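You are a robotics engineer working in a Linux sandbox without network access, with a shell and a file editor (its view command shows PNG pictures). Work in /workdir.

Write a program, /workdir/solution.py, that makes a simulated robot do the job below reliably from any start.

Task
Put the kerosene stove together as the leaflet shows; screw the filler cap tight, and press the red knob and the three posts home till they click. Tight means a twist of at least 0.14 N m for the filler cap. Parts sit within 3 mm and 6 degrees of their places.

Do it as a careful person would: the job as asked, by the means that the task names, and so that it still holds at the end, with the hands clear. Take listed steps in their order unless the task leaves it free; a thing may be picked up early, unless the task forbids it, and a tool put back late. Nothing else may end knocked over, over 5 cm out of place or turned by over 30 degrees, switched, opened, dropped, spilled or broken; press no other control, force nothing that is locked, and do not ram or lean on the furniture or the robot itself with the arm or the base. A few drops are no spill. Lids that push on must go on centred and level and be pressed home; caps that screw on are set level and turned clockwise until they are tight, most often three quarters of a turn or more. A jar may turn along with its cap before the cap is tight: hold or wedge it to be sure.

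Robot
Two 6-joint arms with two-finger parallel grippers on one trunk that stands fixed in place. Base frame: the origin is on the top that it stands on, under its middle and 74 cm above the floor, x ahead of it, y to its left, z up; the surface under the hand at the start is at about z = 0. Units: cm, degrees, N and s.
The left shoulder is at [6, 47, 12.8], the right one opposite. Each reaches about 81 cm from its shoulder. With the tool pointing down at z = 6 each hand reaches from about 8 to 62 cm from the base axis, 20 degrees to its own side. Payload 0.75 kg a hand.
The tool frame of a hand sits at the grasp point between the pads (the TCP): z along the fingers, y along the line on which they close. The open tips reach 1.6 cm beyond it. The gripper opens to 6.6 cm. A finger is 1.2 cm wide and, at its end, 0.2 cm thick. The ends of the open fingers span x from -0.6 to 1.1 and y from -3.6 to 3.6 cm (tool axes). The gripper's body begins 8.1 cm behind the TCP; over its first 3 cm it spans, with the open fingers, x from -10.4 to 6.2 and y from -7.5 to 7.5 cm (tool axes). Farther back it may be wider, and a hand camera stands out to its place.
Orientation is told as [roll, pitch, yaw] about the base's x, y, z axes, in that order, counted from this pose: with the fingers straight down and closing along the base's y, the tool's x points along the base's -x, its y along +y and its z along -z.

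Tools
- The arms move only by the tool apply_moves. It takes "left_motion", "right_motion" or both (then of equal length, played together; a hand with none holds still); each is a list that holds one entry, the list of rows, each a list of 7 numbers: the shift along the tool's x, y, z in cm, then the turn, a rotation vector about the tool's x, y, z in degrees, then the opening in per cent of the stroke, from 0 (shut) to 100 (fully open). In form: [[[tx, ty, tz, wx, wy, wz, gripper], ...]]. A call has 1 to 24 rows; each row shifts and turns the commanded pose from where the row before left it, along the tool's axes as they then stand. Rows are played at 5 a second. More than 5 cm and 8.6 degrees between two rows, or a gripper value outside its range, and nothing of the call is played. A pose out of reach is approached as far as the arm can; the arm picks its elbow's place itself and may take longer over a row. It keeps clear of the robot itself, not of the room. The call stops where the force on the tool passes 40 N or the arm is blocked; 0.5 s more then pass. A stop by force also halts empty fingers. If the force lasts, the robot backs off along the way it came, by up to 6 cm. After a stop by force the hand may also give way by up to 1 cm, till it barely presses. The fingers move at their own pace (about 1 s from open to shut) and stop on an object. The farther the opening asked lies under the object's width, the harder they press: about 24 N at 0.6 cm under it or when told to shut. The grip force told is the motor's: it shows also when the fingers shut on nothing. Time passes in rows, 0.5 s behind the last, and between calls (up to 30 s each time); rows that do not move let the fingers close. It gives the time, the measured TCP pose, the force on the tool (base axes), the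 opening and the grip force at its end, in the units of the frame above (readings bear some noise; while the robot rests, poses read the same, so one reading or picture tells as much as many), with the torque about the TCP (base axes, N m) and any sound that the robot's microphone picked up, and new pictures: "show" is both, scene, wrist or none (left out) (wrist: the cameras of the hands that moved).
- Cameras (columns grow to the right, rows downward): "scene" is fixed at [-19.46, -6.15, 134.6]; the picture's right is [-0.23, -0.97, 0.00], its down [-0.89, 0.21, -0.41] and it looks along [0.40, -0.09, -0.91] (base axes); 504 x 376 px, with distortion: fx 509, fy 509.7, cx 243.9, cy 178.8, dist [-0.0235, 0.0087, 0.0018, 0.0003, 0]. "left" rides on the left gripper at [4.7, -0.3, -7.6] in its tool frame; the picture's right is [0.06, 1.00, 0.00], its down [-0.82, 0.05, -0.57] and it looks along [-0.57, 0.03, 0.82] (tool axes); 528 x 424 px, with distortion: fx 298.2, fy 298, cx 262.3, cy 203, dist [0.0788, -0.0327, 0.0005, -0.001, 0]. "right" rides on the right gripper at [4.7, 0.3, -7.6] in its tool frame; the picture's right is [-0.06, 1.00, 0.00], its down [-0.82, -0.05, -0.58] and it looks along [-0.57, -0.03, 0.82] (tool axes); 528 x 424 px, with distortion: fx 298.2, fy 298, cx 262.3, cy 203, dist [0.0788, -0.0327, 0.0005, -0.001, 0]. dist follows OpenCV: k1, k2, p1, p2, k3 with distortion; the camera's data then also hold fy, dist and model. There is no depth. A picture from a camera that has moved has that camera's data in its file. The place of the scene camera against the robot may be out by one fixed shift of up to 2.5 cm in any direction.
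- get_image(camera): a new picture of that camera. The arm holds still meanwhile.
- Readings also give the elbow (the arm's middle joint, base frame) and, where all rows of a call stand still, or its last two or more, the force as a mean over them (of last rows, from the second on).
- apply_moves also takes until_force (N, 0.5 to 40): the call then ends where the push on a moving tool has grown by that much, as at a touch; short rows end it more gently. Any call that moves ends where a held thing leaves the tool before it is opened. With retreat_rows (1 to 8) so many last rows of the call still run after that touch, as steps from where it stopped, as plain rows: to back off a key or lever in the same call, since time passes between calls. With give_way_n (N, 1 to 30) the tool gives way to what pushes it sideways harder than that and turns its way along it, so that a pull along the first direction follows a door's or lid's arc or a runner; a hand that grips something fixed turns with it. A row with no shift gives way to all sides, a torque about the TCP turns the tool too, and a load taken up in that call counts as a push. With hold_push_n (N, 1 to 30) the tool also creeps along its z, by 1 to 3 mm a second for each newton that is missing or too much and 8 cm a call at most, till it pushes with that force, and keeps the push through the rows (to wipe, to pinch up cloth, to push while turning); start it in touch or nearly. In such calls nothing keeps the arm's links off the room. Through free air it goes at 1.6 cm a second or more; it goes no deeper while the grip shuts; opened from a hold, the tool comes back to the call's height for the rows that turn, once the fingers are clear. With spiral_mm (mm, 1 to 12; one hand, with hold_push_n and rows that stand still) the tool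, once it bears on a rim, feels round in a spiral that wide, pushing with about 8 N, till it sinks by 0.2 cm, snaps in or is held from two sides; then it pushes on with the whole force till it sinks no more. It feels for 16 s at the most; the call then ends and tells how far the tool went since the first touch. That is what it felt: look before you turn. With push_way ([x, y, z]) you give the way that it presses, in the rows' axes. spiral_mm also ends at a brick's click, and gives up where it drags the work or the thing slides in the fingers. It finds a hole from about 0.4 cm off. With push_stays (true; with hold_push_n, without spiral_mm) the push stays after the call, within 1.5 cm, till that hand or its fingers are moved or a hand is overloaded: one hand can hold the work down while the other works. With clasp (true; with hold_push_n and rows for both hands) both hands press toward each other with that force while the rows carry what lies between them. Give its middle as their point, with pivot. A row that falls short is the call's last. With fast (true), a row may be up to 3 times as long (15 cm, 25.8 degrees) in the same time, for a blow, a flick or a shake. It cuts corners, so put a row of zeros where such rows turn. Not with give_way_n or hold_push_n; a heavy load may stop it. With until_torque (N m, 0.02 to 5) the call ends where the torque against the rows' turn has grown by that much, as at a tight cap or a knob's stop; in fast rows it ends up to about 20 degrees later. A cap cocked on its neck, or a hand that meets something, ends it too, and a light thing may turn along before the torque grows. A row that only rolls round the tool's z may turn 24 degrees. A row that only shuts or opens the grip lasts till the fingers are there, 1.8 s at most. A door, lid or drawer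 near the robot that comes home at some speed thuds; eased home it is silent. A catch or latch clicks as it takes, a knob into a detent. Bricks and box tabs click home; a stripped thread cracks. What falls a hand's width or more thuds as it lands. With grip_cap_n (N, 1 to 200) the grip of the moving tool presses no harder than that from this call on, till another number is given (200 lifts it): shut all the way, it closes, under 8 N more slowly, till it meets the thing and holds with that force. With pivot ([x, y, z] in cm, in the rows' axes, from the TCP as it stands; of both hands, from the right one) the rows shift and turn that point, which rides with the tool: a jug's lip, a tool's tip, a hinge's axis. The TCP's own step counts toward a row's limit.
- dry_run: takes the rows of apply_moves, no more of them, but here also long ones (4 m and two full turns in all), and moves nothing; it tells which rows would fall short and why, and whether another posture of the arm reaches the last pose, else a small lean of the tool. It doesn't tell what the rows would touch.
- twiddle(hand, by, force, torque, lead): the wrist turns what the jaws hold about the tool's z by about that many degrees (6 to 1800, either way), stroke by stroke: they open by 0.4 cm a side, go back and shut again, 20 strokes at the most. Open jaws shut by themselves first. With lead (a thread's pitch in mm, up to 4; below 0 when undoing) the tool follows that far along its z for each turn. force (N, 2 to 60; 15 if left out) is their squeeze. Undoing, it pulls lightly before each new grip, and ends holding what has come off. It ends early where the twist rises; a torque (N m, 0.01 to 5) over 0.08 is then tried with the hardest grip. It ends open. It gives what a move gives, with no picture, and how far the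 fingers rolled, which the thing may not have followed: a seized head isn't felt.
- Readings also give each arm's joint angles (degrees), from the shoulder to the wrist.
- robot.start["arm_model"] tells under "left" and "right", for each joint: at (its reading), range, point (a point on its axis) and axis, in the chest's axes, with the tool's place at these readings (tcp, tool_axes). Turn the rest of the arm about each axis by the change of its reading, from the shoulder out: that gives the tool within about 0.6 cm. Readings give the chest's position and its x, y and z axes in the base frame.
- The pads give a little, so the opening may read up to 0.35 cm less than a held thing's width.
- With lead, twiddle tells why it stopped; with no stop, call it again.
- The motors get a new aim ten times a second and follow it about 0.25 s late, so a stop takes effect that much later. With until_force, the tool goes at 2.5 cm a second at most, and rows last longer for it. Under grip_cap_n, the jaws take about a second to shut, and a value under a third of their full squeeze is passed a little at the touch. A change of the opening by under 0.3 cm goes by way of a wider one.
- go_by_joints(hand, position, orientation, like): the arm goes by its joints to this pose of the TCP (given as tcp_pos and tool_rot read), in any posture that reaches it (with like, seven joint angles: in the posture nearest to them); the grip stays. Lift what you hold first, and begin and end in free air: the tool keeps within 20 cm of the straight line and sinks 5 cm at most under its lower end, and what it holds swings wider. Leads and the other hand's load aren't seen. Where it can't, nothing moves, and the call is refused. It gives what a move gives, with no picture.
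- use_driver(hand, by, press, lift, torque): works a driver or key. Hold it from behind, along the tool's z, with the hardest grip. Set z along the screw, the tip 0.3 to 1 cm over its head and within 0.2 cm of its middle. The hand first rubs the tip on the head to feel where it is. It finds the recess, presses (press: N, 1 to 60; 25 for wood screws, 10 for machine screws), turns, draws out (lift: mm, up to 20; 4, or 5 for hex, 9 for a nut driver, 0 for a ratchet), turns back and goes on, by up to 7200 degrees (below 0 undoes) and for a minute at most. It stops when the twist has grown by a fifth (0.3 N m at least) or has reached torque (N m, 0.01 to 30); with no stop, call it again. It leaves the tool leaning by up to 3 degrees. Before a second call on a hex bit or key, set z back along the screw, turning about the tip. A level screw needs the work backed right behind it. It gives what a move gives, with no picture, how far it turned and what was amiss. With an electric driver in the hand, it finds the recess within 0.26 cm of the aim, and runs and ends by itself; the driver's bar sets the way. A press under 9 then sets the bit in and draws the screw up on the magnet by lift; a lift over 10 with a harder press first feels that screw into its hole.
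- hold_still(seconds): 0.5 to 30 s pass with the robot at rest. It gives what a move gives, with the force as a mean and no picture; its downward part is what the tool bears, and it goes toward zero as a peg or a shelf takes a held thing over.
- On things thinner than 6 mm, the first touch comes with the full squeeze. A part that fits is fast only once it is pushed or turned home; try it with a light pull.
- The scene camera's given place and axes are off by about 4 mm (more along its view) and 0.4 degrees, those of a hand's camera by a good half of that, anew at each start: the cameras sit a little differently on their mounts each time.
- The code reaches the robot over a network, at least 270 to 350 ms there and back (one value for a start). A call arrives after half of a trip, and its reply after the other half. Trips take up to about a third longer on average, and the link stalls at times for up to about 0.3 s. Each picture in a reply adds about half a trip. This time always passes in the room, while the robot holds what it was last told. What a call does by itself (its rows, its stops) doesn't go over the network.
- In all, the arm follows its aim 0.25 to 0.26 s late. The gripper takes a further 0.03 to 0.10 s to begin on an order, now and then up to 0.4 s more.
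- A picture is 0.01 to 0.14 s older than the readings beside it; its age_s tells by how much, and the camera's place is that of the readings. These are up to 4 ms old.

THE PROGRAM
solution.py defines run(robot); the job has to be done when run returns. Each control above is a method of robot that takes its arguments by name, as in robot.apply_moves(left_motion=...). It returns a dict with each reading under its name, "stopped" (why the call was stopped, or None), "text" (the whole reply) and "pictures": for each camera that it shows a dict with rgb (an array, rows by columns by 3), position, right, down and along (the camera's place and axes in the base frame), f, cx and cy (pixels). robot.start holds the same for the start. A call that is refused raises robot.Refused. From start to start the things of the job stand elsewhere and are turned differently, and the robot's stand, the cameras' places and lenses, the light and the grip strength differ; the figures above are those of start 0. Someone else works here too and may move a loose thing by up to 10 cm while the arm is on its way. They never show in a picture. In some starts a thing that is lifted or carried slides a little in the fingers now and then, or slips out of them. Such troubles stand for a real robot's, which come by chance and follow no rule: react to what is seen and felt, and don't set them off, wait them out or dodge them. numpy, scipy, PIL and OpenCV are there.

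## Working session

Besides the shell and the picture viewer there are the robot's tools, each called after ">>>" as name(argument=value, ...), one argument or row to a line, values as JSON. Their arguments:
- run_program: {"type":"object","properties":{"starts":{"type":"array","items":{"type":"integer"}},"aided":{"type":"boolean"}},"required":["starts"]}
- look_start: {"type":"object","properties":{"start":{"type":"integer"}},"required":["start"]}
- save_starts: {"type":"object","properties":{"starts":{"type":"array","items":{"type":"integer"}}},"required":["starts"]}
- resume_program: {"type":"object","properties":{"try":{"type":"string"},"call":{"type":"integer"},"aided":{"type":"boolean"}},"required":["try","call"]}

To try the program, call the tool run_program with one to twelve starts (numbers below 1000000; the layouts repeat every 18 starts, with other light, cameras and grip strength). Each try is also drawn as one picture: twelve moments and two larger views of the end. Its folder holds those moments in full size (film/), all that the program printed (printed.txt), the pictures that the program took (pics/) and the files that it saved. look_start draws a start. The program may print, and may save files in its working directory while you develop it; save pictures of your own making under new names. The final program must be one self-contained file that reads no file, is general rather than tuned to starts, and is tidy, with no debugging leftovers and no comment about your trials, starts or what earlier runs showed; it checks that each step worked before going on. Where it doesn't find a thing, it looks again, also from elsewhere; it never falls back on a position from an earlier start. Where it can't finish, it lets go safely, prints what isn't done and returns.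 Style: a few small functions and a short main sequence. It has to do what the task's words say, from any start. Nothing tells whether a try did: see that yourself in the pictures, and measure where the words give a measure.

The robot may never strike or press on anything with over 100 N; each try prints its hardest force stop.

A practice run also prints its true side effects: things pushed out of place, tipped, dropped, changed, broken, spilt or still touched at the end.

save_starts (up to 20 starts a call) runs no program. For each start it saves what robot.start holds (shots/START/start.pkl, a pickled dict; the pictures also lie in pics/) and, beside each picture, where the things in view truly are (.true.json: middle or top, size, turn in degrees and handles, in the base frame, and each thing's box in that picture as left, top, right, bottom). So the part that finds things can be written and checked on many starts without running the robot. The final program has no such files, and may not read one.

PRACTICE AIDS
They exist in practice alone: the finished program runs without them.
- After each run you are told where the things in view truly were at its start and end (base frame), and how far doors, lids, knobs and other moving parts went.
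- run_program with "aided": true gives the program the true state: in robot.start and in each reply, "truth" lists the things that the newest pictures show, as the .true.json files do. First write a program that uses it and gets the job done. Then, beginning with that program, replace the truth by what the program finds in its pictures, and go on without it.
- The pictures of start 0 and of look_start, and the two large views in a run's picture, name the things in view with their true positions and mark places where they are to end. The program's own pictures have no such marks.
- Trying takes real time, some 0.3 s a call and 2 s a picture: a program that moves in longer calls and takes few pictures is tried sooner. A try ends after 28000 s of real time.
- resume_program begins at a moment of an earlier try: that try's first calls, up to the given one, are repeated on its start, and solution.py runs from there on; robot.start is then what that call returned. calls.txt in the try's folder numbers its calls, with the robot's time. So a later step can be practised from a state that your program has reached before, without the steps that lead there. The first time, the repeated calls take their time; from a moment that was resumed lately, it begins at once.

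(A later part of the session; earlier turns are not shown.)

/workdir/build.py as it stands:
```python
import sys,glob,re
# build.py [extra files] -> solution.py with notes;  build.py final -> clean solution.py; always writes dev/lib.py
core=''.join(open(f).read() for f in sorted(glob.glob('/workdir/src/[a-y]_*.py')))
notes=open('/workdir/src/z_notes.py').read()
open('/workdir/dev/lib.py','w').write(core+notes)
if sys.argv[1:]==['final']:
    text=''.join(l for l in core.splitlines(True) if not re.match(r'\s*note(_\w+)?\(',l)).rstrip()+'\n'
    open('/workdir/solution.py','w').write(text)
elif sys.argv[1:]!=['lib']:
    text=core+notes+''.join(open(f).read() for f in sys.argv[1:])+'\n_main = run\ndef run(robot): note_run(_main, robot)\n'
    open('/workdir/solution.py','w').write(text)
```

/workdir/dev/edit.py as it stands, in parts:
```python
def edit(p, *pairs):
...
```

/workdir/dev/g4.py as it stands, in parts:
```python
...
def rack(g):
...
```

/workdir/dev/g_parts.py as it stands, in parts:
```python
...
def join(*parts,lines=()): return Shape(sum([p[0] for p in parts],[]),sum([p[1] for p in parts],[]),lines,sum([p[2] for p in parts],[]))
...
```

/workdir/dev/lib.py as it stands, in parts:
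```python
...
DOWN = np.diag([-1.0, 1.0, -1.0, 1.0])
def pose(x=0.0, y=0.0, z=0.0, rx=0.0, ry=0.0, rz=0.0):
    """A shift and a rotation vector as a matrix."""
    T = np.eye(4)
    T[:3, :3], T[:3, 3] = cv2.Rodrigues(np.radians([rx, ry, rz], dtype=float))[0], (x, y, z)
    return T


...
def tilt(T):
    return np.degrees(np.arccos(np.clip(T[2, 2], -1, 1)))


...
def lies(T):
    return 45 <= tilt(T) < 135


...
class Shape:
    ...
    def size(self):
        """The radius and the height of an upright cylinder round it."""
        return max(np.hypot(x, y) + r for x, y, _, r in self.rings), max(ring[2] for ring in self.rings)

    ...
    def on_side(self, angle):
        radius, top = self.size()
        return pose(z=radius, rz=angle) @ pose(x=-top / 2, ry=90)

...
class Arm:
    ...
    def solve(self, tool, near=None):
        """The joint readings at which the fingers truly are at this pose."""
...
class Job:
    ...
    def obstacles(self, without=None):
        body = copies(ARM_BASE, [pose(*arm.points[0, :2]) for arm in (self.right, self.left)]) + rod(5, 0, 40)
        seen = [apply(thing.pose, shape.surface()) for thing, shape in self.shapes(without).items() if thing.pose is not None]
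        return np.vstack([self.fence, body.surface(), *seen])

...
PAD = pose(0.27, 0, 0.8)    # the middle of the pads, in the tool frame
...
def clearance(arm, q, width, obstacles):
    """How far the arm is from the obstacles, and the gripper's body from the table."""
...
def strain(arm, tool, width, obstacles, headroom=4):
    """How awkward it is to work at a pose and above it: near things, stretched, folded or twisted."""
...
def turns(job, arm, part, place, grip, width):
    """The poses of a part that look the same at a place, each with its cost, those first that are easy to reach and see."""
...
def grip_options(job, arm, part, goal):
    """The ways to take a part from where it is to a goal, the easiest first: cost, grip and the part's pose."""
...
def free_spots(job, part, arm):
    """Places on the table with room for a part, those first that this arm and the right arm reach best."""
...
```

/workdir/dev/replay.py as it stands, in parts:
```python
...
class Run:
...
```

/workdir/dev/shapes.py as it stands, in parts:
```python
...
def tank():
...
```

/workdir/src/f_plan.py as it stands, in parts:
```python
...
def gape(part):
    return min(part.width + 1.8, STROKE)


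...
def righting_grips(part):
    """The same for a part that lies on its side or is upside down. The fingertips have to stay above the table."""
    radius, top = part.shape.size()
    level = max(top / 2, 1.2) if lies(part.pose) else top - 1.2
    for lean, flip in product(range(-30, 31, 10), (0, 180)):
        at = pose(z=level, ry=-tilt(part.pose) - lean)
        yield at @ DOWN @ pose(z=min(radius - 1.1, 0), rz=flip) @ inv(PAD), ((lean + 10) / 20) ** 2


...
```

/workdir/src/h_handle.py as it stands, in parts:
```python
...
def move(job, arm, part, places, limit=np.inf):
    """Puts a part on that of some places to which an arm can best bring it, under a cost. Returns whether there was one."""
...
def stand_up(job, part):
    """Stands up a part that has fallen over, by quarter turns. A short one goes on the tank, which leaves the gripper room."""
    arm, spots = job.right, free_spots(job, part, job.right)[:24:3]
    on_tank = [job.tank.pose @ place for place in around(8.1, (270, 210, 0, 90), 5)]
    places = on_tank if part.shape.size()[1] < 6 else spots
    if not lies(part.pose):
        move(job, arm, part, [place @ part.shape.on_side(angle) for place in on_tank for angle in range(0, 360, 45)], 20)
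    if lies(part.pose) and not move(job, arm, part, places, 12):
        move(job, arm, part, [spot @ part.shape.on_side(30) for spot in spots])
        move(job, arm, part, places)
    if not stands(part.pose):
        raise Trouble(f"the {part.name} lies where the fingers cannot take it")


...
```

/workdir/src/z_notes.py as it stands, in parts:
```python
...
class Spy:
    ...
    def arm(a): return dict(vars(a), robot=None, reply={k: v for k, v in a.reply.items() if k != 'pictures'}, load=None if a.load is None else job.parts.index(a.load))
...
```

```bash
cd /workdir && python3 build.py lib && cat > dev/t39.py <<'EOF'
import sys,time; sys.path.insert(0,'/workdir/dev')
from replay import *
def variant(levels,leans):
    def righting_grips(part):
        radius, top = part.shape.size()
        level = levels(top) if lies(part.pose) else top - 1.2
        for lean, flip in product(leans, (0, 180)):
            at = pose(z=level, ry=-tilt(part.pose) - lean)
            yield at @ DOWN @ pose(z=min(radius - 1.1, 0), rz=flip) @ inv(PAD), ((lean + 10) / 20) ** 2
    lib.righting_grips=righting_grips
for name,call in (('030_start115',470),('030_start109',460),('030_start112',440)):
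  job=Run(name).job(call); part=job.parts[11]; arm=job.right
  for p in job.parts[:11]: p.placed=True
  for label,levels,leans in (('mid',lambda t:max(t/2,1.2),range(-30,31,10)),('top',lambda t:np.clip(t-1.2,1.2,6.7),range(-30,31,10)),('top45',lambda t:np.clip(t-1.2,1.2,6.7),range(-45,31,15))):
    variant(levels,leans); out=[]; t=time.time()
    for xy,a in (((42,-3),0),((42,-3),90),((42,-3),200),((20,-45),120),((45,-58),290)):
        part.pose=pose(*xy)@part.shape.on_side(a); spots=free_spots(job,part,arm)[:24:3]
        best=min([(o[0][0],tuple(s[:2,3]),round(180-tilt(o[0][1]))) for s in spots for o in [lib.grip_options(job,arm,part,s)] if o],default=(99,))
        out.append(' '.join(str(np.round(b,1)) for b in best))
    print(name,label,out,round(time.time()-t))
EOF
timeout 560 python3 dev/t39.py
```

```text
030_start115 mid ['99', '99', '19.4 [ 16. -24.] 70', '99', '99'] 17
030_start115 top ['99', '99', '13.5 [ 16. -24.] 80', '99', '99'] 14
030_start115 top45 ['99', '99', '99', '99', '99'] 9
030_start109 mid ['99', '99', '99', '99', '8.5 [ 48. -20.] 70'] 29
030_start109 top ['99', '99', '99', '99', '7.1 [44. -6.] 80'] 27
030_start109 top45 ['99', '99', '99', '99', '8.7 [44. -4.] 75'] 19
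030_start112 mid ['99', '99', '99', '99', '99'] 17
030_start112 top ['99', '99', '99', '99', '99'] 13
030_start112 top45 ['99', '99', '99', '99', '99'] 10
```

```bash
cd /workdir && cat > dev/t40.py <<'EOF'
import sys,time; sys.path.insert(0,'/workdir/dev')
from replay import *
job=Run('030_start112').job(440); part=job.parts[11]; arm=job.right
for p in job.parts[:11]: p.placed=True
print(arm.limits.T, job.far, job.side, job.tank.pose[:2,3], job.rack.pose[:2,3])
part.pose=pose(42,-3)@part.shape.on_side(0); spots=free_spots(job,part,arm)
print([tuple(s[:2,3].astype(int).tolist()) for s in spots[:24:3]], len(spots))
for lean in (-45,-30,-15):
  for flip in (0,180):
    grip=pose(z=6,ry=-90-lean)@DOWN@pose(rz=flip)@inv(PAD)
    takes=[turns(job,arm,part,pose(42,-3)@part.shape.on_side(a),grip,6.6)[0][0] for a in range(0,360,45)]
    puts=[turns(job,arm,part,s,grip,5.5)[0][0] for s in spots[:120:12]]
    print(lean,flip,'take',np.round(takes,1),'put',np.round(puts,1))
grip=pose(z=6,ry=-60)@DOWN@inv(PAD); obs=job.obstacles(part)
for s in spots[:24:6]:
    for a in range(0,360,30):
        try: q=arm.solve(s@pose(rz=a)@grip); print(s[:2,3],a,q.round(),round(clearance(arm,q,5.5,obs),1),round(strain(arm,s@pose(rz=a)@grip,5.5,obs),1))
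        except OutOfReach as e: pass
EOF
python3 dev/t40.py
```

```text
[[-175.  -50.    2. -175. -105. -175.]
 [ 175.   70.  178.  175.  126.  175.]] 53.91874155269576 -64.8925616435953 [ 32.61 -17.59] [17.58  5.26]
[(16, -28), (20, -32), (30, -56), (18, -32), (20, -34), (26, -52), (44, -56), (16, -24)] 220
-45 0 take [inf inf inf inf inf inf inf inf] put [0.8 1.  0.8 2.9 0.7 1.6 1.4 1.2 3.6 3.1]
-45 180 take [inf inf inf inf inf inf inf inf] put [0.2 0.2 0.5 1.3 0.7 0.5 0.4 0.3 3.3 2.9]
-30 0 take [inf inf inf inf inf inf inf inf] put [1.5 1.7 2.1 8.6 0.8 2.2 2.  2.2 7.3 8.6]
-30 180 take [inf inf inf inf inf inf inf inf] put [3.2 3.2 3.2 5.8 4.6 3.2 3.2 3.2 6.6 9.7]
-15 0 take [inf inf inf 3.1 inf inf inf 6.7] put [3.2 3.5 3.8 inf 3.4 3.8 3.7 4.3 inf inf]
-15 180 take [ inf  inf  inf  2.9 11.7  inf  inf  3.9] put [inf inf inf inf inf inf inf inf inf inf]
[ 16. -28.] 0 [112.  -1. 151. -58.  73. 149.] 3.4 1.9
[ 16. -28.] 30 [118. -17. 168. -77.  62. 145.] -0.7 inf
[ 16. -28.] 90 [   7.  -21.  171.   77.   60. -147.] -1.1 inf
[ 16. -28.] 120 [  11.   -3.  154.   56.   72. -152.] 3.4 2.6
[ 16. -28.] 150 [  22.    8.  137.   41.   83. -155.] 0.8 6.5
[ 16. -28.] 180 [  34.   16.  123.   27.   93. -160.] -1.9 inf
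[ 16. -28.] 210 [  48.   22.  114.   14.  101. -169.] -3.1 inf
[ 16. -28.] 270 [ 75.  22. 113. -15. 102. 167.] 0.3 11.3
[ 16. -28.] 300 [ 88.  17. 121. -29.  95. 158.] 4.6 2.1
[ 16. -28.] 330 [101.  10. 135. -42.  85. 152.] 4.7 1.6
[ 30. -56.] 0 [ -55.  -19.  169.  102.   46. -148.] 0.9 11.5
[ 30. -56.] 30 [ -64.   -2.  152.   68.   65. -149.] -2.8 inf
[ 30. -56.] 60 [ -58.   10.  134.   48.   79. -150.] -2.7 inf
[ 30. -56.] 90 [ -48.   19.  118.   33.   93. -155.] -1.7 inf
[ 30. -56.] 120 [ -37.   26.  106.   19.  104. -164.] -2.7 inf
[ 30. -56.] 180 [-12.  29. 101. -13. 108. 168.] 1.9 4.6
[ 30. -56.] 210 [ -0.  24. 110. -28. 100. 156.] 2.3 2.9
[ 30. -56.] 240 [ 11.  16. 124. -42.  88. 149.] 1.8 2.9
[ 30. -56.] 270 [ 20.   6. 141. -59.  74. 146.] 1.9 2.6
[ 30. -56.] 300 [ 23.  -8. 159. -81.  60. 145.] 2.4 3.8
[ 30. -56.] 330 [  -0.  -25.  173. -132.   34.  150.] -0.4 inf
[ 20. -34.] 0 [106. -13. 164. -63.  70. 149.] -0.8 inf
[ 20. -34.] 90 [ -19.  -10.  162.   57.   71. -153.] 0.0 22.7
[ 20. -34.] 120 [  -6.    2.  146.   43.   80. -156.] 3.3 2.2
[ 20. -34.] 150 [   8.   11.  132.   30.   89. -160.] 2.4 3.1
[ 20. -34.] 180 [  22.   17.  122.   17.   97. -167.] 0.4 10.5
[ 20. -34.] 240 [ 51.  20. 117. -10. 101. 172.] -3.1 inf
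[ 20. -34.] 270 [ 66.  17. 123. -23.  96. 162.] -0.6 inf
[ 20. -34.] 300 [ 80.  10. 134. -36.  88. 156.] 2.6 2.5
[ 20. -34.] 330 [ 94.   1. 148. -49.  78. 152.] 3.6 2.0
[ 44. -56.] 0 [-24.   1. 148. -42. -33.  21.] 1.9 22.1
[ 44. -56.] 30 [ -38.   10.  134.   85.   52. -139.] -3.0 inf
[ 44. -56.] 60 [ -40.   22.  113.   59.   74. -136.] -3.2 inf
[ 44. -56.] 90 [ -35.   34.   91.   43.   96. -139.] -2.3 inf
[ 44. -56.] 120 [ -28.   46.   69.   29.  116. -149.] -3.2 inf
[ 44. -56.] 210 [ -0.  47.  67. -31. 118. 147.] -3.3 inf
[ 44. -56.] 240 [  8.  36.  88. -45.  98. 136.] -1.1 inf
[ 44. -56.] 270 [ 13.  24. 111. -61.  77. 132.] 2.3 1.6
[ 44. -56.] 300 [ 13.  11. 132. -85.  55. 134.] 3.2 1.0
[ 44. -56.] 330 [  -0.    2.  147. -132.   34.  151.] 3.3 1.8
```

```bash
cd /workdir && python3 - <<'EOF'
import sys; sys.path.insert(0,'dev')
from edit import edit
edit('f_plan.py',("    level = max(top / 2, 1.2) if lies(part.pose) else top - 1.2\n","    level = np.clip(top - 1.2, 1.2, 6.7) if lies(part.pose) else top - 1.2\n"))
edit('h_handle.py',("        move(job, arm, part, [spot @ part.shape.on_side(30) for spot in spots])\n",
'''        grip, _ = next(righting_grips(part))
        beds = [spot @ part.shape.on_side(angle) for spot in spots for angle in range(0, 360, 45)]
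        move(job, arm, part, sorted(beds, key=lambda bed: turns(job, arm, part, bed, grip, gape(part))[0][0])[:6])
'''))
EOF
python3 build.py lib && cat > dev/t41.py <<'EOF'
import sys,time; sys.path.insert(0,'/workdir/dev')
from replay import *
rng=np.random.default_rng(0)
def fake_move(job,arm,part,places,limit=np.inf):
    plans=[(o[0][0],i,o[0][1]) for i,p in enumerate(places) for o in [grip_options(job,arm,part,p)] if o and o[0][0]<limit]
    if not plans: out.append('-'); return False
    c,i,g=min(plans,key=lambda p:p[0]); part.pose=places[i]; out.append(f'{c:.1f}@{part.pose[0,3]:.0f},{part.pose[1,3]:.0f}'); return True
lib.move=fake_move
for name,call in (('030_start115',470),('030_start109',460),('030_start112',440)):
  for idx in (11,13,3,0):
    job=Run(name).job(call); part=job.parts[idx]; arm=job.right; part.hole=None; res=[]
    for k,p in enumerate(job.parts): p.placed=k<idx
    for xy in ((42,-3),(20,-38),(45,-58)):
        part.pose=pose(*xy)@part.shape.on_side(rng.uniform(0,360)); out=[]
        try: lib.stand_up(job,part)
        except Trouble: out.append('FAIL')
        res.append(' '.join(out))
    print(name,part.name,res,flush=True)
EOF
timeout 570 python3 dev/t41.py
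```

```text
030_start115 narrow sleeve ['- 2.1@19,-31 2.7@16,-24', '3.4@16,-24', '- - - FAIL']
030_start115 post ['10.8@16,-24', '6.0@16,-24', '- 9.3@27,-39 2.7@16,-24']
030_start115 tube ['- 2.0@24,-36 2.1@34,-26', '- 3.5@24,-36 2.1@34,-26', '- 9.7@24,-36 2.1@34,-26']
030_start115 knob ['10.5@34,-26', '6.9@34,-26', '- - - FAIL']
030_start109 narrow sleeve ['3.7@48,-20', '- 16.8@48,-14 4.0@48,-20', '7.3@48,-20']
030_start109 post ['8.4@48,-20', '4.2@48,-20', '4.4@48,-20']
030_start109 tube ['9.0@25,-33', '- 7.4@18,-34 2.6@32,-37', '9.4@25,-33']
030_start109 knob ['- 2.1@48,-23 4.6@32,-37', '- 15.4@48,-23 4.6@32,-37', '7.8@32,-37']
030_start112 narrow sleeve ['- 2.9@23,-35 2.3@44,-56', '7.1@44,-56', '- - - FAIL']
030_start112 post ['10.7@16,-24', '- 2.4@25,-37 2.2@44,-56', '- 6.9@25,-37 2.2@44,-56']
030_start112 tube ['- 1.9@22,-34 2.2@26,-22', '7.6@33,-26', '9.9@26,-22']
030_start112 knob ['- 2.5@21,-33 3.7@33,-26', '- 2.0@21,-33 3.7@33,-26', '5.8@33,-26']
```

```bash
cd /workdir; sed -n '/CHECKPOINT.*cap/,/CHECKPOINT.*tube/p' runs/030_start106/log.txt | grep -vE "   play|trim|view" | cut -c1-200 | sed -n '12,90p'
```

```text
[99 208] lower -0.1 1 rel [-0.11 -0.02  0.06 -0.23  0.17  0.07] F [-3.1, -3.1, 9.5] w 2.69
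[103 214] stove 0.56 502 [ 0.03 -0.02 -0.07 -0.01  0.01  0.08]
[103 214] check 0.64 65 [-0.04 -0.04  0.07 -0.1  -0.23 -0.  ]
[107 224] twist -156 0.0 [-1.1, -2.7, 0.5] 6.58 [ 0.12 -0.05  0.06]
[108 226] twist -148 0.02 [-0.6, -2.5, 1.0] 6.58 [ 0.18 -0.06  0.1 ]
[109 228] twist -140 0.03 [-2.7, -3.2, -0.9] 6.58 [ 0.14 -0.04  0.13]
[111 231] centre 0.53 64 [ 0.26  0.02 -0.04] 5.76
[111 231] miss [-0.25  0.01  0.12 -0.04 -0.17 -0.28]
[112 232] miss [ 0.04  0.09  0.05 -0.15 -0.26  0.02]
[112 232] miss [ 0.04  0.09  0.05 -0.15 -0.26  0.02]
[114 237] twist -102 0.07 [-3.7, -6.2, 3.2] 2.69 [-0.01 -0.12 -0.06]
[115 239] twist -64 0.04 [-4.6, -5.9, 4.7] 2.69 [-0.09 -0.2  -0.07]
[116 241] twist -26 0.06 [-4.7, -6.3, 4.6] 2.69 [-0.23 -0.2  -0.06]
[117 244] twist 12 0.1 [-1.6, -0.4, 3.7] 2.69 [-0.36 -0.1  -0.09]
[118 246] twist 50 0.06 [-0.5, 0.2, 5.3] 2.69 [-0.37  0.05 -0.06]
[119 248] twist 88 0.08 [-0.2, 3.1, 2.4] 2.69 [-0.26  0.16 -0.08]
[120 250] twist 126 0.04 [2.8, 4.3, 3.2] 2.69 [-0.16  0.24 -0.1 ]
[121 253] twist 164 0.04 [3.5, 4.5, 0.5] 2.69 [-0.04  0.18 -0.14]
[124 265] twist -140 -0.04 [2.6, 3.9, -0.2] 4.2 [-0.    0.05 -0.4 ]
[125 266] centre 0.54 64 [ 0.01  0.01 -0.04] 5.57
[125 266] miss [-0.01 -0.02  0.25 -0.04 -0.17 -0.08]
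[125 266] miss [-0.01 -0.02  0.25 -0.04 -0.17 -0.08]
[125 266] miss [-0.01 -0.02  0.25 -0.04 -0.17 -0.08]
[127 270] twist -102 0.05 [-2.7, -3.8, 1.0] 2.69 [-0.14 -0.08 -0.29]
[128 273] twist -64 0.09 [-3.6, -5.0, 0.2] 2.69 [-0.19 -0.09 -0.25]
[129 275] twist -26 0.08 [-4.8, -4.8, 0.6] 2.69 [-0.25 -0.06 -0.26]
[130 277] twist 12 0.05 [0.4, 2.8, 1.9] 2.69 [-0.27 -0.02 -0.26]
[131 280] twist 50 0.06 [1.1, 2.9, 2.9] 2.69 [-0.24  0.07 -0.29]
[132 282] twist 88 0.07 [-0.1, 2.3, 0.3] 2.69 [-0.21  0.07 -0.28]
[133 284] twist 126 0.08 [2.4, 3.9, 2.2] 2.69 [-0.16  0.07 -0.3 ]
[134 287] twist 164 0.04 [1.1, 2.9, -0.2] 2.69 [-0.12  0.03 -0.27]
[137 299] twist -140 -0.04 [0.5, 2.3, -1.0] 4.2 [ 0.05 -0.1  -0.37]
[138 300] centre 0.58 64 [-0.05 -0.02 -0.03] 5.39
[138 300] miss [ 0.07  0.1   0.23 -0.35 -0.36  0.16]
[139 301] miss [ 0.1   0.1   0.33 -0.14 -0.16  0.06]
[140 303] miss [ 0.06  0.13  0.23 -0.25 -0.36  0.06]
[143 309] twist -102 0.08 [-2.8, -5.1, -0.2] 2.69 [-0.01 -0.18 -0.29]
[144 311] twist -64 0.05 [-4.3, -7.1, 1.8] 2.69 [-0.11 -0.27 -0.27]
[145 313] twist -26 0.07 [-5.7, -8.6, 1.8] 2.69 [-0.28 -0.28 -0.26]
[146 316] twist 12 0.08 [-1.2, -1.2, 1.7] 2.69 [-0.4  -0.14 -0.28]
[147 318] twist 50 0.07 [-1.2, 0.7, 4.1] 2.69 [-0.4   0.03 -0.27]
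[148 320] twist 88 0.04 [1.3, 3.4, 1.8] 2.69 [-0.32  0.17 -0.3 ]
[149 322] twist 126 0.04 [1.9, 3.3, 0.7] 2.69 [-0.2   0.25 -0.29]
[150 325] twist 164 0.06 [2.8, 5.7, 0.5] 2.69 [-0.05  0.19 -0.29]
[153 337] twist -140 -0.04 [1.9, 4.0, -0.6] 4.17 [ 0.05 -0.02 -0.35]
[154 338] centre 0.57 64 [-0.03  0.01 -0.02] 5.22
[154 338] miss [ 0.07  0.06  0.23 -0.14 -0.06 -0.1 ]
[154 338] miss [ 0.07  0.06  0.23 -0.14 -0.06 -0.1 ]
[154 338] miss [ 0.07  0.06  0.23 -0.14 -0.06 -0.1 ]
[156 343] twist -102 0.05 [-3.0, -6.0, -0.2] 2.66 [-0.05 -0.13 -0.26]
[157 345] twist -64 0.06 [-4.0, -6.2, 1.4] 2.66 [-0.15 -0.13 -0.28]
[158 347] twist -26 0.05 [-5.3, -6.1, 0.8] 2.66 [-0.21 -0.15 -0.25]
[159 349] twist 12 0.25 [0.1, 1.9, 3.1] 2.66 [-0.25 -0.06 -0.27]
[160 352] twist 50 0.15 [1.5, 3.5, 0.7] 2.62 [ 0.    0.03 -0.28]
[161 354] twist 88 0.11 [5.1, 0.9, 2.1] 2.42 [ 0.81 -0.56 -0.28]
[162 356]   >> apply_moves stopped in row 7 (right hand): the held thing left the tool; the commanded pose is now the measured one
[162 356] TROUBLE the arm was stopped
[166 363] stove 0.47 792 [-0.23  1.03  0.05 -0.01  0.   -0.83]
[166 363] check 0.41 61 [ 0.06 -0.03 -0.07 -0.52  0.26  0.  ]
[171 378] twist -156 0.02 [-1.8, -3.1, -0.7] 6.61 [ 0.04 -0.01 -0.12]
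[172 379] twist -148 0.03 [-1.3, -1.9, -0.9] 6.61 [ 0.02 -0.03 -0.06]
[173 381] twist -140 0.02 [-1.6, -3.6, 0.0] 6.61 [0.05 0.01 0.09]
[175 384] centre 0.27 63 [ 0.44  0.12 -0.  ] 5.78
[175 384] TROUBLE the cap is not between the fingers
[179 392] stove 0.5 314 [ 0.09 -0.11 -0.02  0.01 -0.   -0.3 ]
[179 392] check 0.45 63 [ 0.08 -0.05 -0.17 -0.03  0.54  0.  ]
[182 397] twist -156 0.07 [-0.5, -2.8, -1.0] 6.61 [0.16 0.02 0.06]
[183 399] twist -148 0.05 [-0.1, -1.2, -0.5] 6.61 [0.16 0.07 0.1 ]
[184 401] twist -140 0.01 [-1.1, -1.9, -0.9] 6.61 [0.15 0.07 0.1 ]
[186 404] centre 0.3 63 [ 0.11 -0.01 -0.01] 5.6
[186 404] miss [-0.06 -0.03 -0.    0.27  0.32 -0.01]
[186 404] miss [-0.06 -0.03 -0.    0.27  0.32 -0.01]
[186 404] miss [-0.06 -0.03 -0.    0.27  0.32 -0.01]
[188 408] twist -102 0.21 [-2.2, -6.0, 2.4] 2.69 [-0.01 -0.14 -0.08]
[189 411] twist -64 0.11 [-3.0, -8.2, 4.7] 2.59 [ 0.32 -0.63 -0.12]
[190 413] twist -26 0.09 [-5.4, -9.3, 3.9] 1.78 [ 0.08 -0.53 -0.12]
[191 415]   >> apply_moves stopped in row 4 (right hand): the held thing left the tool; the commanded pose is now the measured one
[191 415] TROUBLE the arm was stopped
[195 422] stove 0.56 270 [-0.14  1.37 -0.05  0.01  0.   -6.78]
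```

```bash
cd /workdir && sed -n '/CHECKPOINT.*cap/,/CHECKPOINT.*tube/p' runs/030_start106/log.txt | grep -vE "   play|trim|view|miss" | cut -c1-150 | sed -n '/195 422/,$p'; for s in 104 105 107 108 109 110 111 112 113 114 115; do echo == $s $(sed -n '/CHECKPOINT.*cap/,/CHECKPOINT.*tube/p' runs/030_start$s/log.txt | grep -E "twist|TROUBLE|stove" | tail -12 | awk '/twist/{printf "%s:%s(w%s) ",$4,$5,$9} /TROUBLE/{printf "TROUBLE "} /stove/{print $6,$7,$8,$NF}'); done
```

```text
[195 422] stove 0.56 270 [-0.14  1.37 -0.05  0.01  0.   -6.78]
[195 422] check 0.62 64 [-0.01 -0.12 -0.18  0.62 -0.21  0.  ]
[200 433] twist -156 0.03 [-0.3, -0.7, -0.5] 6.58 [ 0.07 -0.   -0.  ]
[201 434] twist -148 0.04 [-0.9, -4.3, -1.4] 6.58 [0.09 0.02 0.07]
[202 436] twist -140 0.02 [0.6, -1.0, -0.5] 6.58 [0.11 0.06 0.01]
[204 439] centre 0.28 62 [ 0.35  0.21 -0.  ] 5.57
[204 439] TROUBLE the cap is not between the fingers
[208 447] stove 0.52 340 [ 0.16  0.09 -0.03  0.01 -0.   -0.4 ]
[208 447] check 0.49 64 [ 0.09 -0.05 -0.17 -0.21  0.79 -0.  ]
[211 452] twist -156 0.04 [-2.4, -3.0, -1.3] 6.58 [0.01 0.03 0.07]
[212 454] twist -148 0.07 [-2.6, -2.7, -0.4] 6.58 [0.08 0.02 0.14]
[213 456] twist -140 0.0 [-1.3, -1.8, 0.8] 6.58 [0.11 0.01 0.02]
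[215 459] centre 0.34 64 [ 0.09  0.01 -0.  ] 5.59
[217 464] twist -102 0.21 [-2.1, -4.3, -0.3] 2.69 [ 0.3  -0.25 -0.21]
[218 466] twist -64 0.22 [-3.6, -10.6, 2.7] 2.2 [ 0.6  -0.82 -0.21]
[221 471] stove 0.44 212 [-0.15  0.27 -0.01 -0.    0.   -0.39]
[221 471] check 0.69 65 [ 0.1  -0.04 -0.06  0.37  0.58 -0.  ]
[221 471] CHECKPOINT 221 tube
== 104 12:0.08(w2.64) 50:0.03(w2.64) 88:0.06(w2.64) 126:0.06(w2.64) 164:0.07(w2.64) -140:-0.03(w4.23) -102:0.05(w2.64) -64:0.04(w2.64) -26:0.06(w2.64) 12:0.19(w2.64) 50:0.25(w2.7) [ 0.17 0.08 -0.33]
== 105 12:0.09(w2.68) 50:0.09(w2.68) 88:0.05(w2.68) 126:0.08(w2.68) 164:0.08(w2.68) -140:-0.05(w4.19) -102:0.08(w2.62) -64:0.05(w2.62) -26:0.06(w2.62) 12:0.19(w2.62) 50:0.19(w2.66) [-0.02 -0.04 -0.07 0.06]
== 107 12:0.06(w2.63) 50:0.31(w2.65) 88:0.14(w2.66) 126:-0.05(w2.08) TROUBLE [ 0.01 1.3 -3.32] -156:0.06(w6.6) -148:0.0(w6.6) -140:0.06(w6.6) -102:0.24(w2.66) -64:0.21(w2.48) [ 0.05 -0.04 -0.24]
== 108 88:0.02(w2.64) 126:0.04(w2.64) 164:0.06(w2.64) -140:-0.05(w4.25) -102:0.1(w2.64) -64:0.08(w2.64) -26:0.11(w2.64) 12:0.15(w2.64) 50:0.23(w2.69) 88:0.15(w2.69) 126:0.26(w2.64) [-0.02 0.09 0.03 -0.04]
== 109 12:0.04(w2.62) 50:0.02(w2.62) 88:0.05(w2.62) 126:0.06(w2.62) 164:0.12(w2.62) -140:0.0(w4.22) -102:0.06(w2.67) -64:0.08(w2.67) -26:0.08(w2.65) 12:0.2(w2.67) 50:0.18(w2.69) [-0.08 0.01 -0. 0.02]
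== 110 88:0.04(w2.63) 126:0.07(w2.63) 164:0.06(w2.63) -140:-0.05(w4.23) -102:0.07(w2.63) -64:0.07(w2.63) -26:0.12(w2.63) 12:0.2(w2.63) 50:0.22(w2.69) 88:0.14(w2.63) 126:0.36(w2.63) [-0.24 -0.07 0.01 0.78]
== 111 88:0.08(w2.63) 126:0.04(w2.63) 164:0.06(w2.63) -140:-0.01(w4.22) -102:0.1(w2.67) -64:0.08(w2.65) -26:0.11(w2.64) 12:0.13(w2.64) 50:0.24(w2.69) 88:0.15(w2.67) 126:0.38(w2.54) [-0.36 -0.49 -0.03 1.76]
== 112 126:0.08(w2.69) 164:0.04(w2.69) -140:-0.02(w4.18) -102:0.05(w2.69) -64:0.03(w2.69) -26:0.1(w2.69) 12:0.11(w2.69) 50:0.17(w2.7) 88:0.18(w2.69) 126:0.14(w2.65) 164:0.38(w2.65) [ 0.22 0.06 0.25]
== 113 12:0.12(w2.62) 50:0.08(w2.62) 88:0.03(w2.62) 126:0.1(w2.62) 164:0.1(w2.62) -140:-0.06(w4.21) -102:0.04(w2.62) -64:0.07(w2.62) -26:0.06(w2.62) 12:0.2(w2.62) 50:0.22(w2.67) [-0.08 0.01 0.03 0.06]
== 114 50:0.1(w2.71) 88:0.02(w2.71) 126:0.12(w2.71) 164:0.04(w2.71) -140:-0.02(w4.2) -102:0.04(w2.71) -64:0.05(w2.71) -26:0.04(w2.71) 12:0.13(w2.71) 50:0.4(w2.68) 88:0.31(w2.71) [ 0.01 0.1 -0.25]
== 115 50:0.08(w2.63) 88:0.05(w2.63) 126:0.06(w2.63) 164:0.07(w2.63) -140:-0.05(w4.23) -102:0.06(w2.63) -64:0.04(w2.63) -26:0.05(w2.63) 12:0.21(w2.63) 50:0.17(w2.66) 88:0.31(w2.63) [-0.13 -0.12 -0.02 0.53]
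```

```bash
cd /workdir && ls && wc -l src/*.py && cat src/i_fit.py
```

```text
build.py
dev
mont.py
ov.py
pics
runs
shots
solution.py
src
src_015
src_016
src_017
src_030
start0
up.py
v
   85 src/a_geometry.py
  154 src/b_shapes.py
  174 src/c_pictures.py
  177 src/d_arm.py
   93 src/e_parts.py
  153 src/f_plan.py
  236 src/g_find.py
  205 src/h_handle.py
  300 src/i_fit.py
   62 src/z_notes.py
 1639 total
# ---------------------------------------------------------------- fitting

TIGHT = 0.14    # N m
PITCH = 0.18    # of the cap's thread
ATTEMPTS = 14   # for each part
AIMS = [(-0.04, 0), (-0.09, -0.04), (-0.04, 0.05), (0.03, -0.04), (-0.16, -0.08), (0.05, 0.08)]    # one for each attempt


def find_stove(job, view, part, at):
    """The pose of the stove as a picture shows it beside a part that stands or hangs at a pose."""
    stove, others, spread = job.stove(part), [(part.shape, at)], (0.2, 0.2, 0.08, 0.15, 0.15, 0.7)
    found = fit([view], stove, job.tank.pose, spread, others)
    if found.points < 80:
        return job.tank.pose
    for angles in ((0,), (-6, -3, 3, 6)):
        moved = search([view], stove, job.tank.pose, 2, angles, others, spread)
        found = moved if evidence(moved) > 1.25 * evidence(found) and moved.score > found.score else found
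        if found.score > 0.4:
            break
    note("stove", found.score, found.points, between(job.tank.pose, found.pose))
    note_view(f"{part.name} {found.score:.2f} {found.points}", view, (part.shape, at), (stove, found.pose))
    job.tank.lost = found.score < CLEAR
    if job.tank.lost:
        raise Trouble("the stove is not where it was")
    job.tank.pose = upright(found.pose, 0)
    return found.pose


def trim(arm, seat):
    """Brings the held part over its seat by the wrist alone, whose joints have the least friction."""
    def miss(q):
        now = arm.tool(q) @ arm.held
        return np.r_[(seat - now)[:2, 3], 0.05 * between(now, seat)[5]]
    for _ in range(6):
        note("trim", miss(arm.q), "tilt", between(seat, arm.load_pose())[3:5], "z", (arm.load_pose() - seat)[2, 3])
        if norm(miss(arm.q)) < 0.06:
            break
        slopes = np.transpose([miss(arm.q) - miss(arm.q + step) for step in np.eye(6)[3:]])
        step = np.linalg.solve(slopes.T @ slopes + 1e-4 * np.eye(3), slopes.T @ miss(arm.q))
        arm.play([arm.q + np.r_[0, 0, 0, np.clip(0.8 * step, -2, 2)]])


def bring_over(job, arm):
    """Carries the held part over the stove, and turns its seat to suit. The plate would hide the tubes, so it stops short first."""
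    part = arm.load
    for cost, seat in turns(job, arm, part, job.tank.pose @ part.seat, inv(arm.held), part.width + 0.7)[:6]:
        part.seat, above = inv(job.tank.pose) @ seat, pose(z=headroom(job, part))
        with suppress(OutOfReach):
            if part.name == "plate" and travel(job, arm, arm.solve(raised(above @ seat, 4) @ inv(arm.held) @ pose(9))):
                find_stove(job, arm.look(), part, arm.load_pose())
            if cost < np.inf and travel(job, arm, arm.solve(above @ job.tank.pose @ part.seat @ inv(arm.held))):
                return
    raise Trouble(f"the {part.name} cannot be brought to its seat")


def hover(job, arm):
    """Brings the held part, level, to just above its seat. Returns the seat."""
    part = arm.load
    bring_over(job, arm)
    part.shift, part.hole = (part.bearer or part).shift, None
    part.pose = job.tank.pose @ part.rest()
    for gap in (2.0, 0.45, 0.45, 0.45):
        view = arm.look()
        measure_load(arm, view, [(job.stove(), job.tank.pose)])
        seat = upright(find_stove(job, view, part, arm.load_pose()) @ part.rest())
        miss = between(raised(seat, part.depth + 0.45), arm.load_pose())
        if (abs(miss) < (0.35, 0.35, 0.35, 1.2, 1.2, 2)).all():
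            break
        goal = raised(seat, part.depth + gap) @ inv(arm.held)
        arm.line(goal)
        arm.learn_sag(arm.solve(goal, arm.q))
    return seat


def lower(arm, seat, height, push=0.0):
    """Takes the held part straight down to a height over its seat. Returns the height at which it is held up, if it is."""
    arm.line(pose(*(raised(seat, height) - arm.load_pose())[:3, 3]) @ arm.tool(), pace=0.4, push=push)
    note("lower", height, push, "rel", between(seat, arm.load_pose()), "F", arm.reply["right_force"], "w", arm.width)
    reached = (arm.load_pose() - seat)[2, 3]
    return reached if arm.reply[arm.side + "_force"][2] > 4.5 or reached > height + 0.35 else -np.inf


def press_home(arm, seat):
    lower(arm, seat, 0, push=4)
    for force in range(8, 21, 3):
        if "snap" not in arm.heard:
            arm.press(force)
    if "snap" not in arm.heard:
        raise Trouble(f"the {arm.load.name} has not clicked")


def lay_loosely(arm, aim, axis):
    """Centres a part on the tank's axis without bearing down on it, which would shift those below."""
    trim(arm, aim)
    if lower(arm, aim, 0.15) > 0.33:
        raise Trouble(f"the {arm.load.name} has not gone home")
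    trim(arm, axis)


def put_on(job, arm):
    """Seats the held part and lets go of it. Each new attempt aims a little differently."""
    part = arm.load
    seat = hover(job, arm)
    aim, arm.heard = seat @ pose(*AIMS[part.failures % len(AIMS)]), ""
    trim(arm, aim)
    if part.depth > 0.8 and lower(arm, aim, part.depth - 0.55) > part.depth - 0.35:
        raise Trouble(f"the {part.name} has caught on a rim")
    if part.clicks:
        press_home(arm, seat)
    elif part.bearer:
        lay_loosely(arm, aim, seat @ inv(part.rest()) @ part.seat)
    else:
        if part.depth > 0.8:
            lower(arm, seat, 0.3)
            trim(arm, seat)
        if lower(arm, seat, -0.1, push=1) > 0.33:
            raise Trouble(f"the {part.name} has not gone home")
    part.placed = True
    release(arm)


def measure_shift(job, view, part, stove):
    """Measures how far a loose part lies from the tank's axis. Returns the pose of the tank itself."""
    loose = [other for other in job.parts if other.placed and other.bearer]
    covers = [(other.shape, stove @ other.rest()) for other in loose]
    tank = fit([view], job.stove(*loose), stove, (0.3, 0.3, 0.2, 0.5, 0.5, 2), covers).pose
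    found = fit([view], part.shape, stove @ part.rest(), (0.15, 0.15, 0.05, 0.2, 0.2, 0.5), [(job.stove(part), tank)])
    note("   burner", part.name, found.score, found.points, between(tank @ pose(z=part.seat[2, 3]), found.pose)[:5])
    job.tank.pose, part.shift = upright(tank, 0), (inv(tank) @ found.pose)[:2, 3]
    note("   tank", tank[:3, 3], heading(tank), tilt(tank))
    return tank


def is_seated(job, view, part):
    """Measures a part that should stand in its seat."""
    stove = find_stove(job, view, part, job.tank.pose @ part.seat)
    if part.bearer:
        stove = measure_shift(job, view, part, stove)
    seat = stove @ part.seat
    found = fit([view], part.shape, seat, (0.15, 0.15, 0.3, 2, 2, 2), [(job.stove(part), stove)], reaches=(8, 6, 4, 3, 2, 1, 1))
    miss = between(seat, found.pose)
    note("check", found.score, found.points, miss)
    note_view(f"check {found.score:.2f}", view, (part.shape, found.pose), (job.stove(part), stove))
    part.pose, part.lost = found.pose, found.score < CLEAR
    return not part.lost and norm(miss[:2]) < 0.25 and miss[2] < 0.35 and norm(miss[3:5]) < 3


def check(job, arm, part):
    """Looks whether a part stands in its seat, from other sides too if it doesn't seem to."""
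    point, distance = (pose(z=9), 26) if part.bearer else (raised(part.seat, part.level), 18)
    for azimuth in (0, -45, 45):
        if azimuth or part.bearer:
            with suppress(Trouble):
                go(job, arm, arm.solve(camera_at(arm, (job.tank.pose @ point)[:3, 3], distance, azimuth, 10)))
        if is_seated(job, arm.look(), part):
            note_truth(arm, part)
            return
    note_truth(arm, part)
    part.placed = False
    raise Trouble(f"the {part.name} does not sit in its place")


def cap_grip(arm, cap, wrist, height=0.0):
    """The joint angles at which the fingers are round the cap, with the wrist turned about so far."""
    middle = apply(cap.pose, (0, 0, cap.level + height))
    x, y = middle[:2] - arm.points[0, :2]
    return arm.solve(pose(*middle, rz=np.degrees(np.arctan2(y, x)) - wrist) @ DOWN @ inv(PAD))


def sweep(arm, cap, start, end, height=0.0, push=0.0):
    """Turns the fingers about the cap's axis. Returns the torque against a clockwise turn at the end."""
    wrists = np.linspace(start, end, abs(end - start) // 8 + 2)[1:]
    arm.play([cap_grip(arm, cap, wrist, height) for wrist in wrists], rest=2, push=push)
    note("twist", end, arm.reply["right_moment"][2], arm.reply["right_force"], arm.width, (arm.tool() - arm.tool(cap_grip(arm, cap, end, height)))[:3, 3])
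    return arm.reply[arm.side + "_moment"][2]


def centre_on(arm, cap):
    """Measures the cap between the open fingers, and brings them to its middle."""
    found = search([arm.look()], cap.shape, cap.pose, 0.6, spread=(0.3, 0.3, 0.15, 0.3, 0.3, 1))
    note("centre", found.score, found.points, (found.pose - cap.pose)[:3, 3], found.pose[2, 3])
    if found.score < CLEAR:
        raise Trouble("the cap is not between the fingers")
    cap.pose = upright(found.pose)
    for _ in range(3):
        miss = between(arm.tool(cap_grip(arm, cap, -140)), arm.tool())
        note("miss", miss)
        if norm(miss[:2]) > 0.12:
            arm.play([cap_grip(arm, cap, -140)])


def stroke(arm, cap, friction):
    """Grips the cap and turns it, step by step. Returns whether it has stood fast while the fingers slid round it."""
    centre_on(arm, cap)
    arm.grip(0)
    fast = []
    for wrist in range(-102, 165, 38):
        fast.append(sweep(arm, cap, wrist - 38, wrist, push=3) > friction + TIGHT)
        if not any(fast):
            cap.turned += 38
            cap.pose = raised(cap.pose, -PITCH * 38 / 360)
        if sum(fast[-3:]) == 2:
            break
    stands = sum(fast[-3:]) == 2
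    if stands and cap.turned < 200:
        sweep(arm, cap, wrist, -165)
        arm.grip(cap.width + 1.4)
        cap.turned, cap.placed = 0, False
        raise Trouble("the cap has jammed")
    arm.grip(cap.width + 1.4)
    if not stands:
        sweep(arm, cap, wrist, -140, 0.1)
    return stands


def screw_tight(job, arm, cap):
    go(job, arm, cap_grip(arm, cap, -165, 3))
    friction = np.mean([sweep(arm, cap, wrist, wrist + 8, 3) for wrist in (-164, -156, -148)])
    arm.line(arm.tool(cap_grip(arm, cap, -140)), pace=0.8, opening=cap.width + 1.4)
    tight = any(stroke(arm, cap, friction) for _ in range(8))
    arm.line(raised(arm.tool(), 6), opening=STROKE)
    if not tight:
        raise Trouble("the cap has not come tight")
    cap.seat[2, 3] = 5.3
    check(job, arm, cap)


# ---------------------------------------------------------------- the job

def draw_back(arm):
    """Lifts a hand out of whatever it was doing. It keeps its load, and lets go of anything else."""
    with suppress(Trouble):
        if not arm.load:
            arm.grip(arm.width + 0.7)
    with suppress(Trouble):
        if arm.tool()[2, 3] < 22:
            arm.line(raised(arm.tool(), 4), pace=1)
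        if not arm.load:
            arm.grip(STROKE)


def locate(job, part):
    """Looks over the table if the stove or the part has to be looked for."""
    needed = [thing for thing in job.shapes() if thing in (job.tank, part if part.hole is None else job.rack)]
    if part in needed and part.lost and part.slim() and part.pose is not None and job.rack.pose is not None:
        seek_fallen(job, part)
    elif any(thing.lost for thing in needed):
        survey(job)
    for thing in needed:
        if thing.pose is None:
            raise Trouble(f"the {thing.name} was not found")


def recover(job, part):
    """Gets the hands clear after a step has not worked. Now and then it puts the part down, for a new grip."""
    draw_back(job.right)
    if job.left.load or abs(job.left.q - PARKED).max() > 5:
        draw_back(job.left)
        park(job, job.left)
    if job.right.load and (part.failures in (7, 11) or not stands(job.right.load_pose())):
        put_down(job, job.right)


def assemble(job, part):
    """Fits one part and checks it. It tries again where a step has not worked."""
    arm = job.right
    while True:
        try:
            locate(job, part)
            if not part.placed:
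                if not arm.load:
                    fetch(job, part)
                put_on(job, arm)
            check(job, arm, part)
            if part.name == "cap":
                screw_tight(job, arm, part)
            return
        except Trouble as trouble:
            note("TROUBLE", trouble)
            part.failures += 1
            if part.failures == ATTEMPTS:
                raise
            recover(job, part)


def run(robot):
    job = Job(robot)
    to_do = list(job.parts)
    try:
        park(job, job.left)
        while to_do:
            note_checkpoint(job, to_do[0].name)
            assemble(job, to_do[0])
            to_do.pop(0)
    except (Trouble, robot.Refused) as trouble:
        print(f"Stopped: {trouble}. Not fitted: {', '.join(part.name for part in to_do)}.")
    for arm in (job.left, job.right):
        with suppress(Trouble, robot.Refused):
            draw_back(arm)
            park(job, arm)
```

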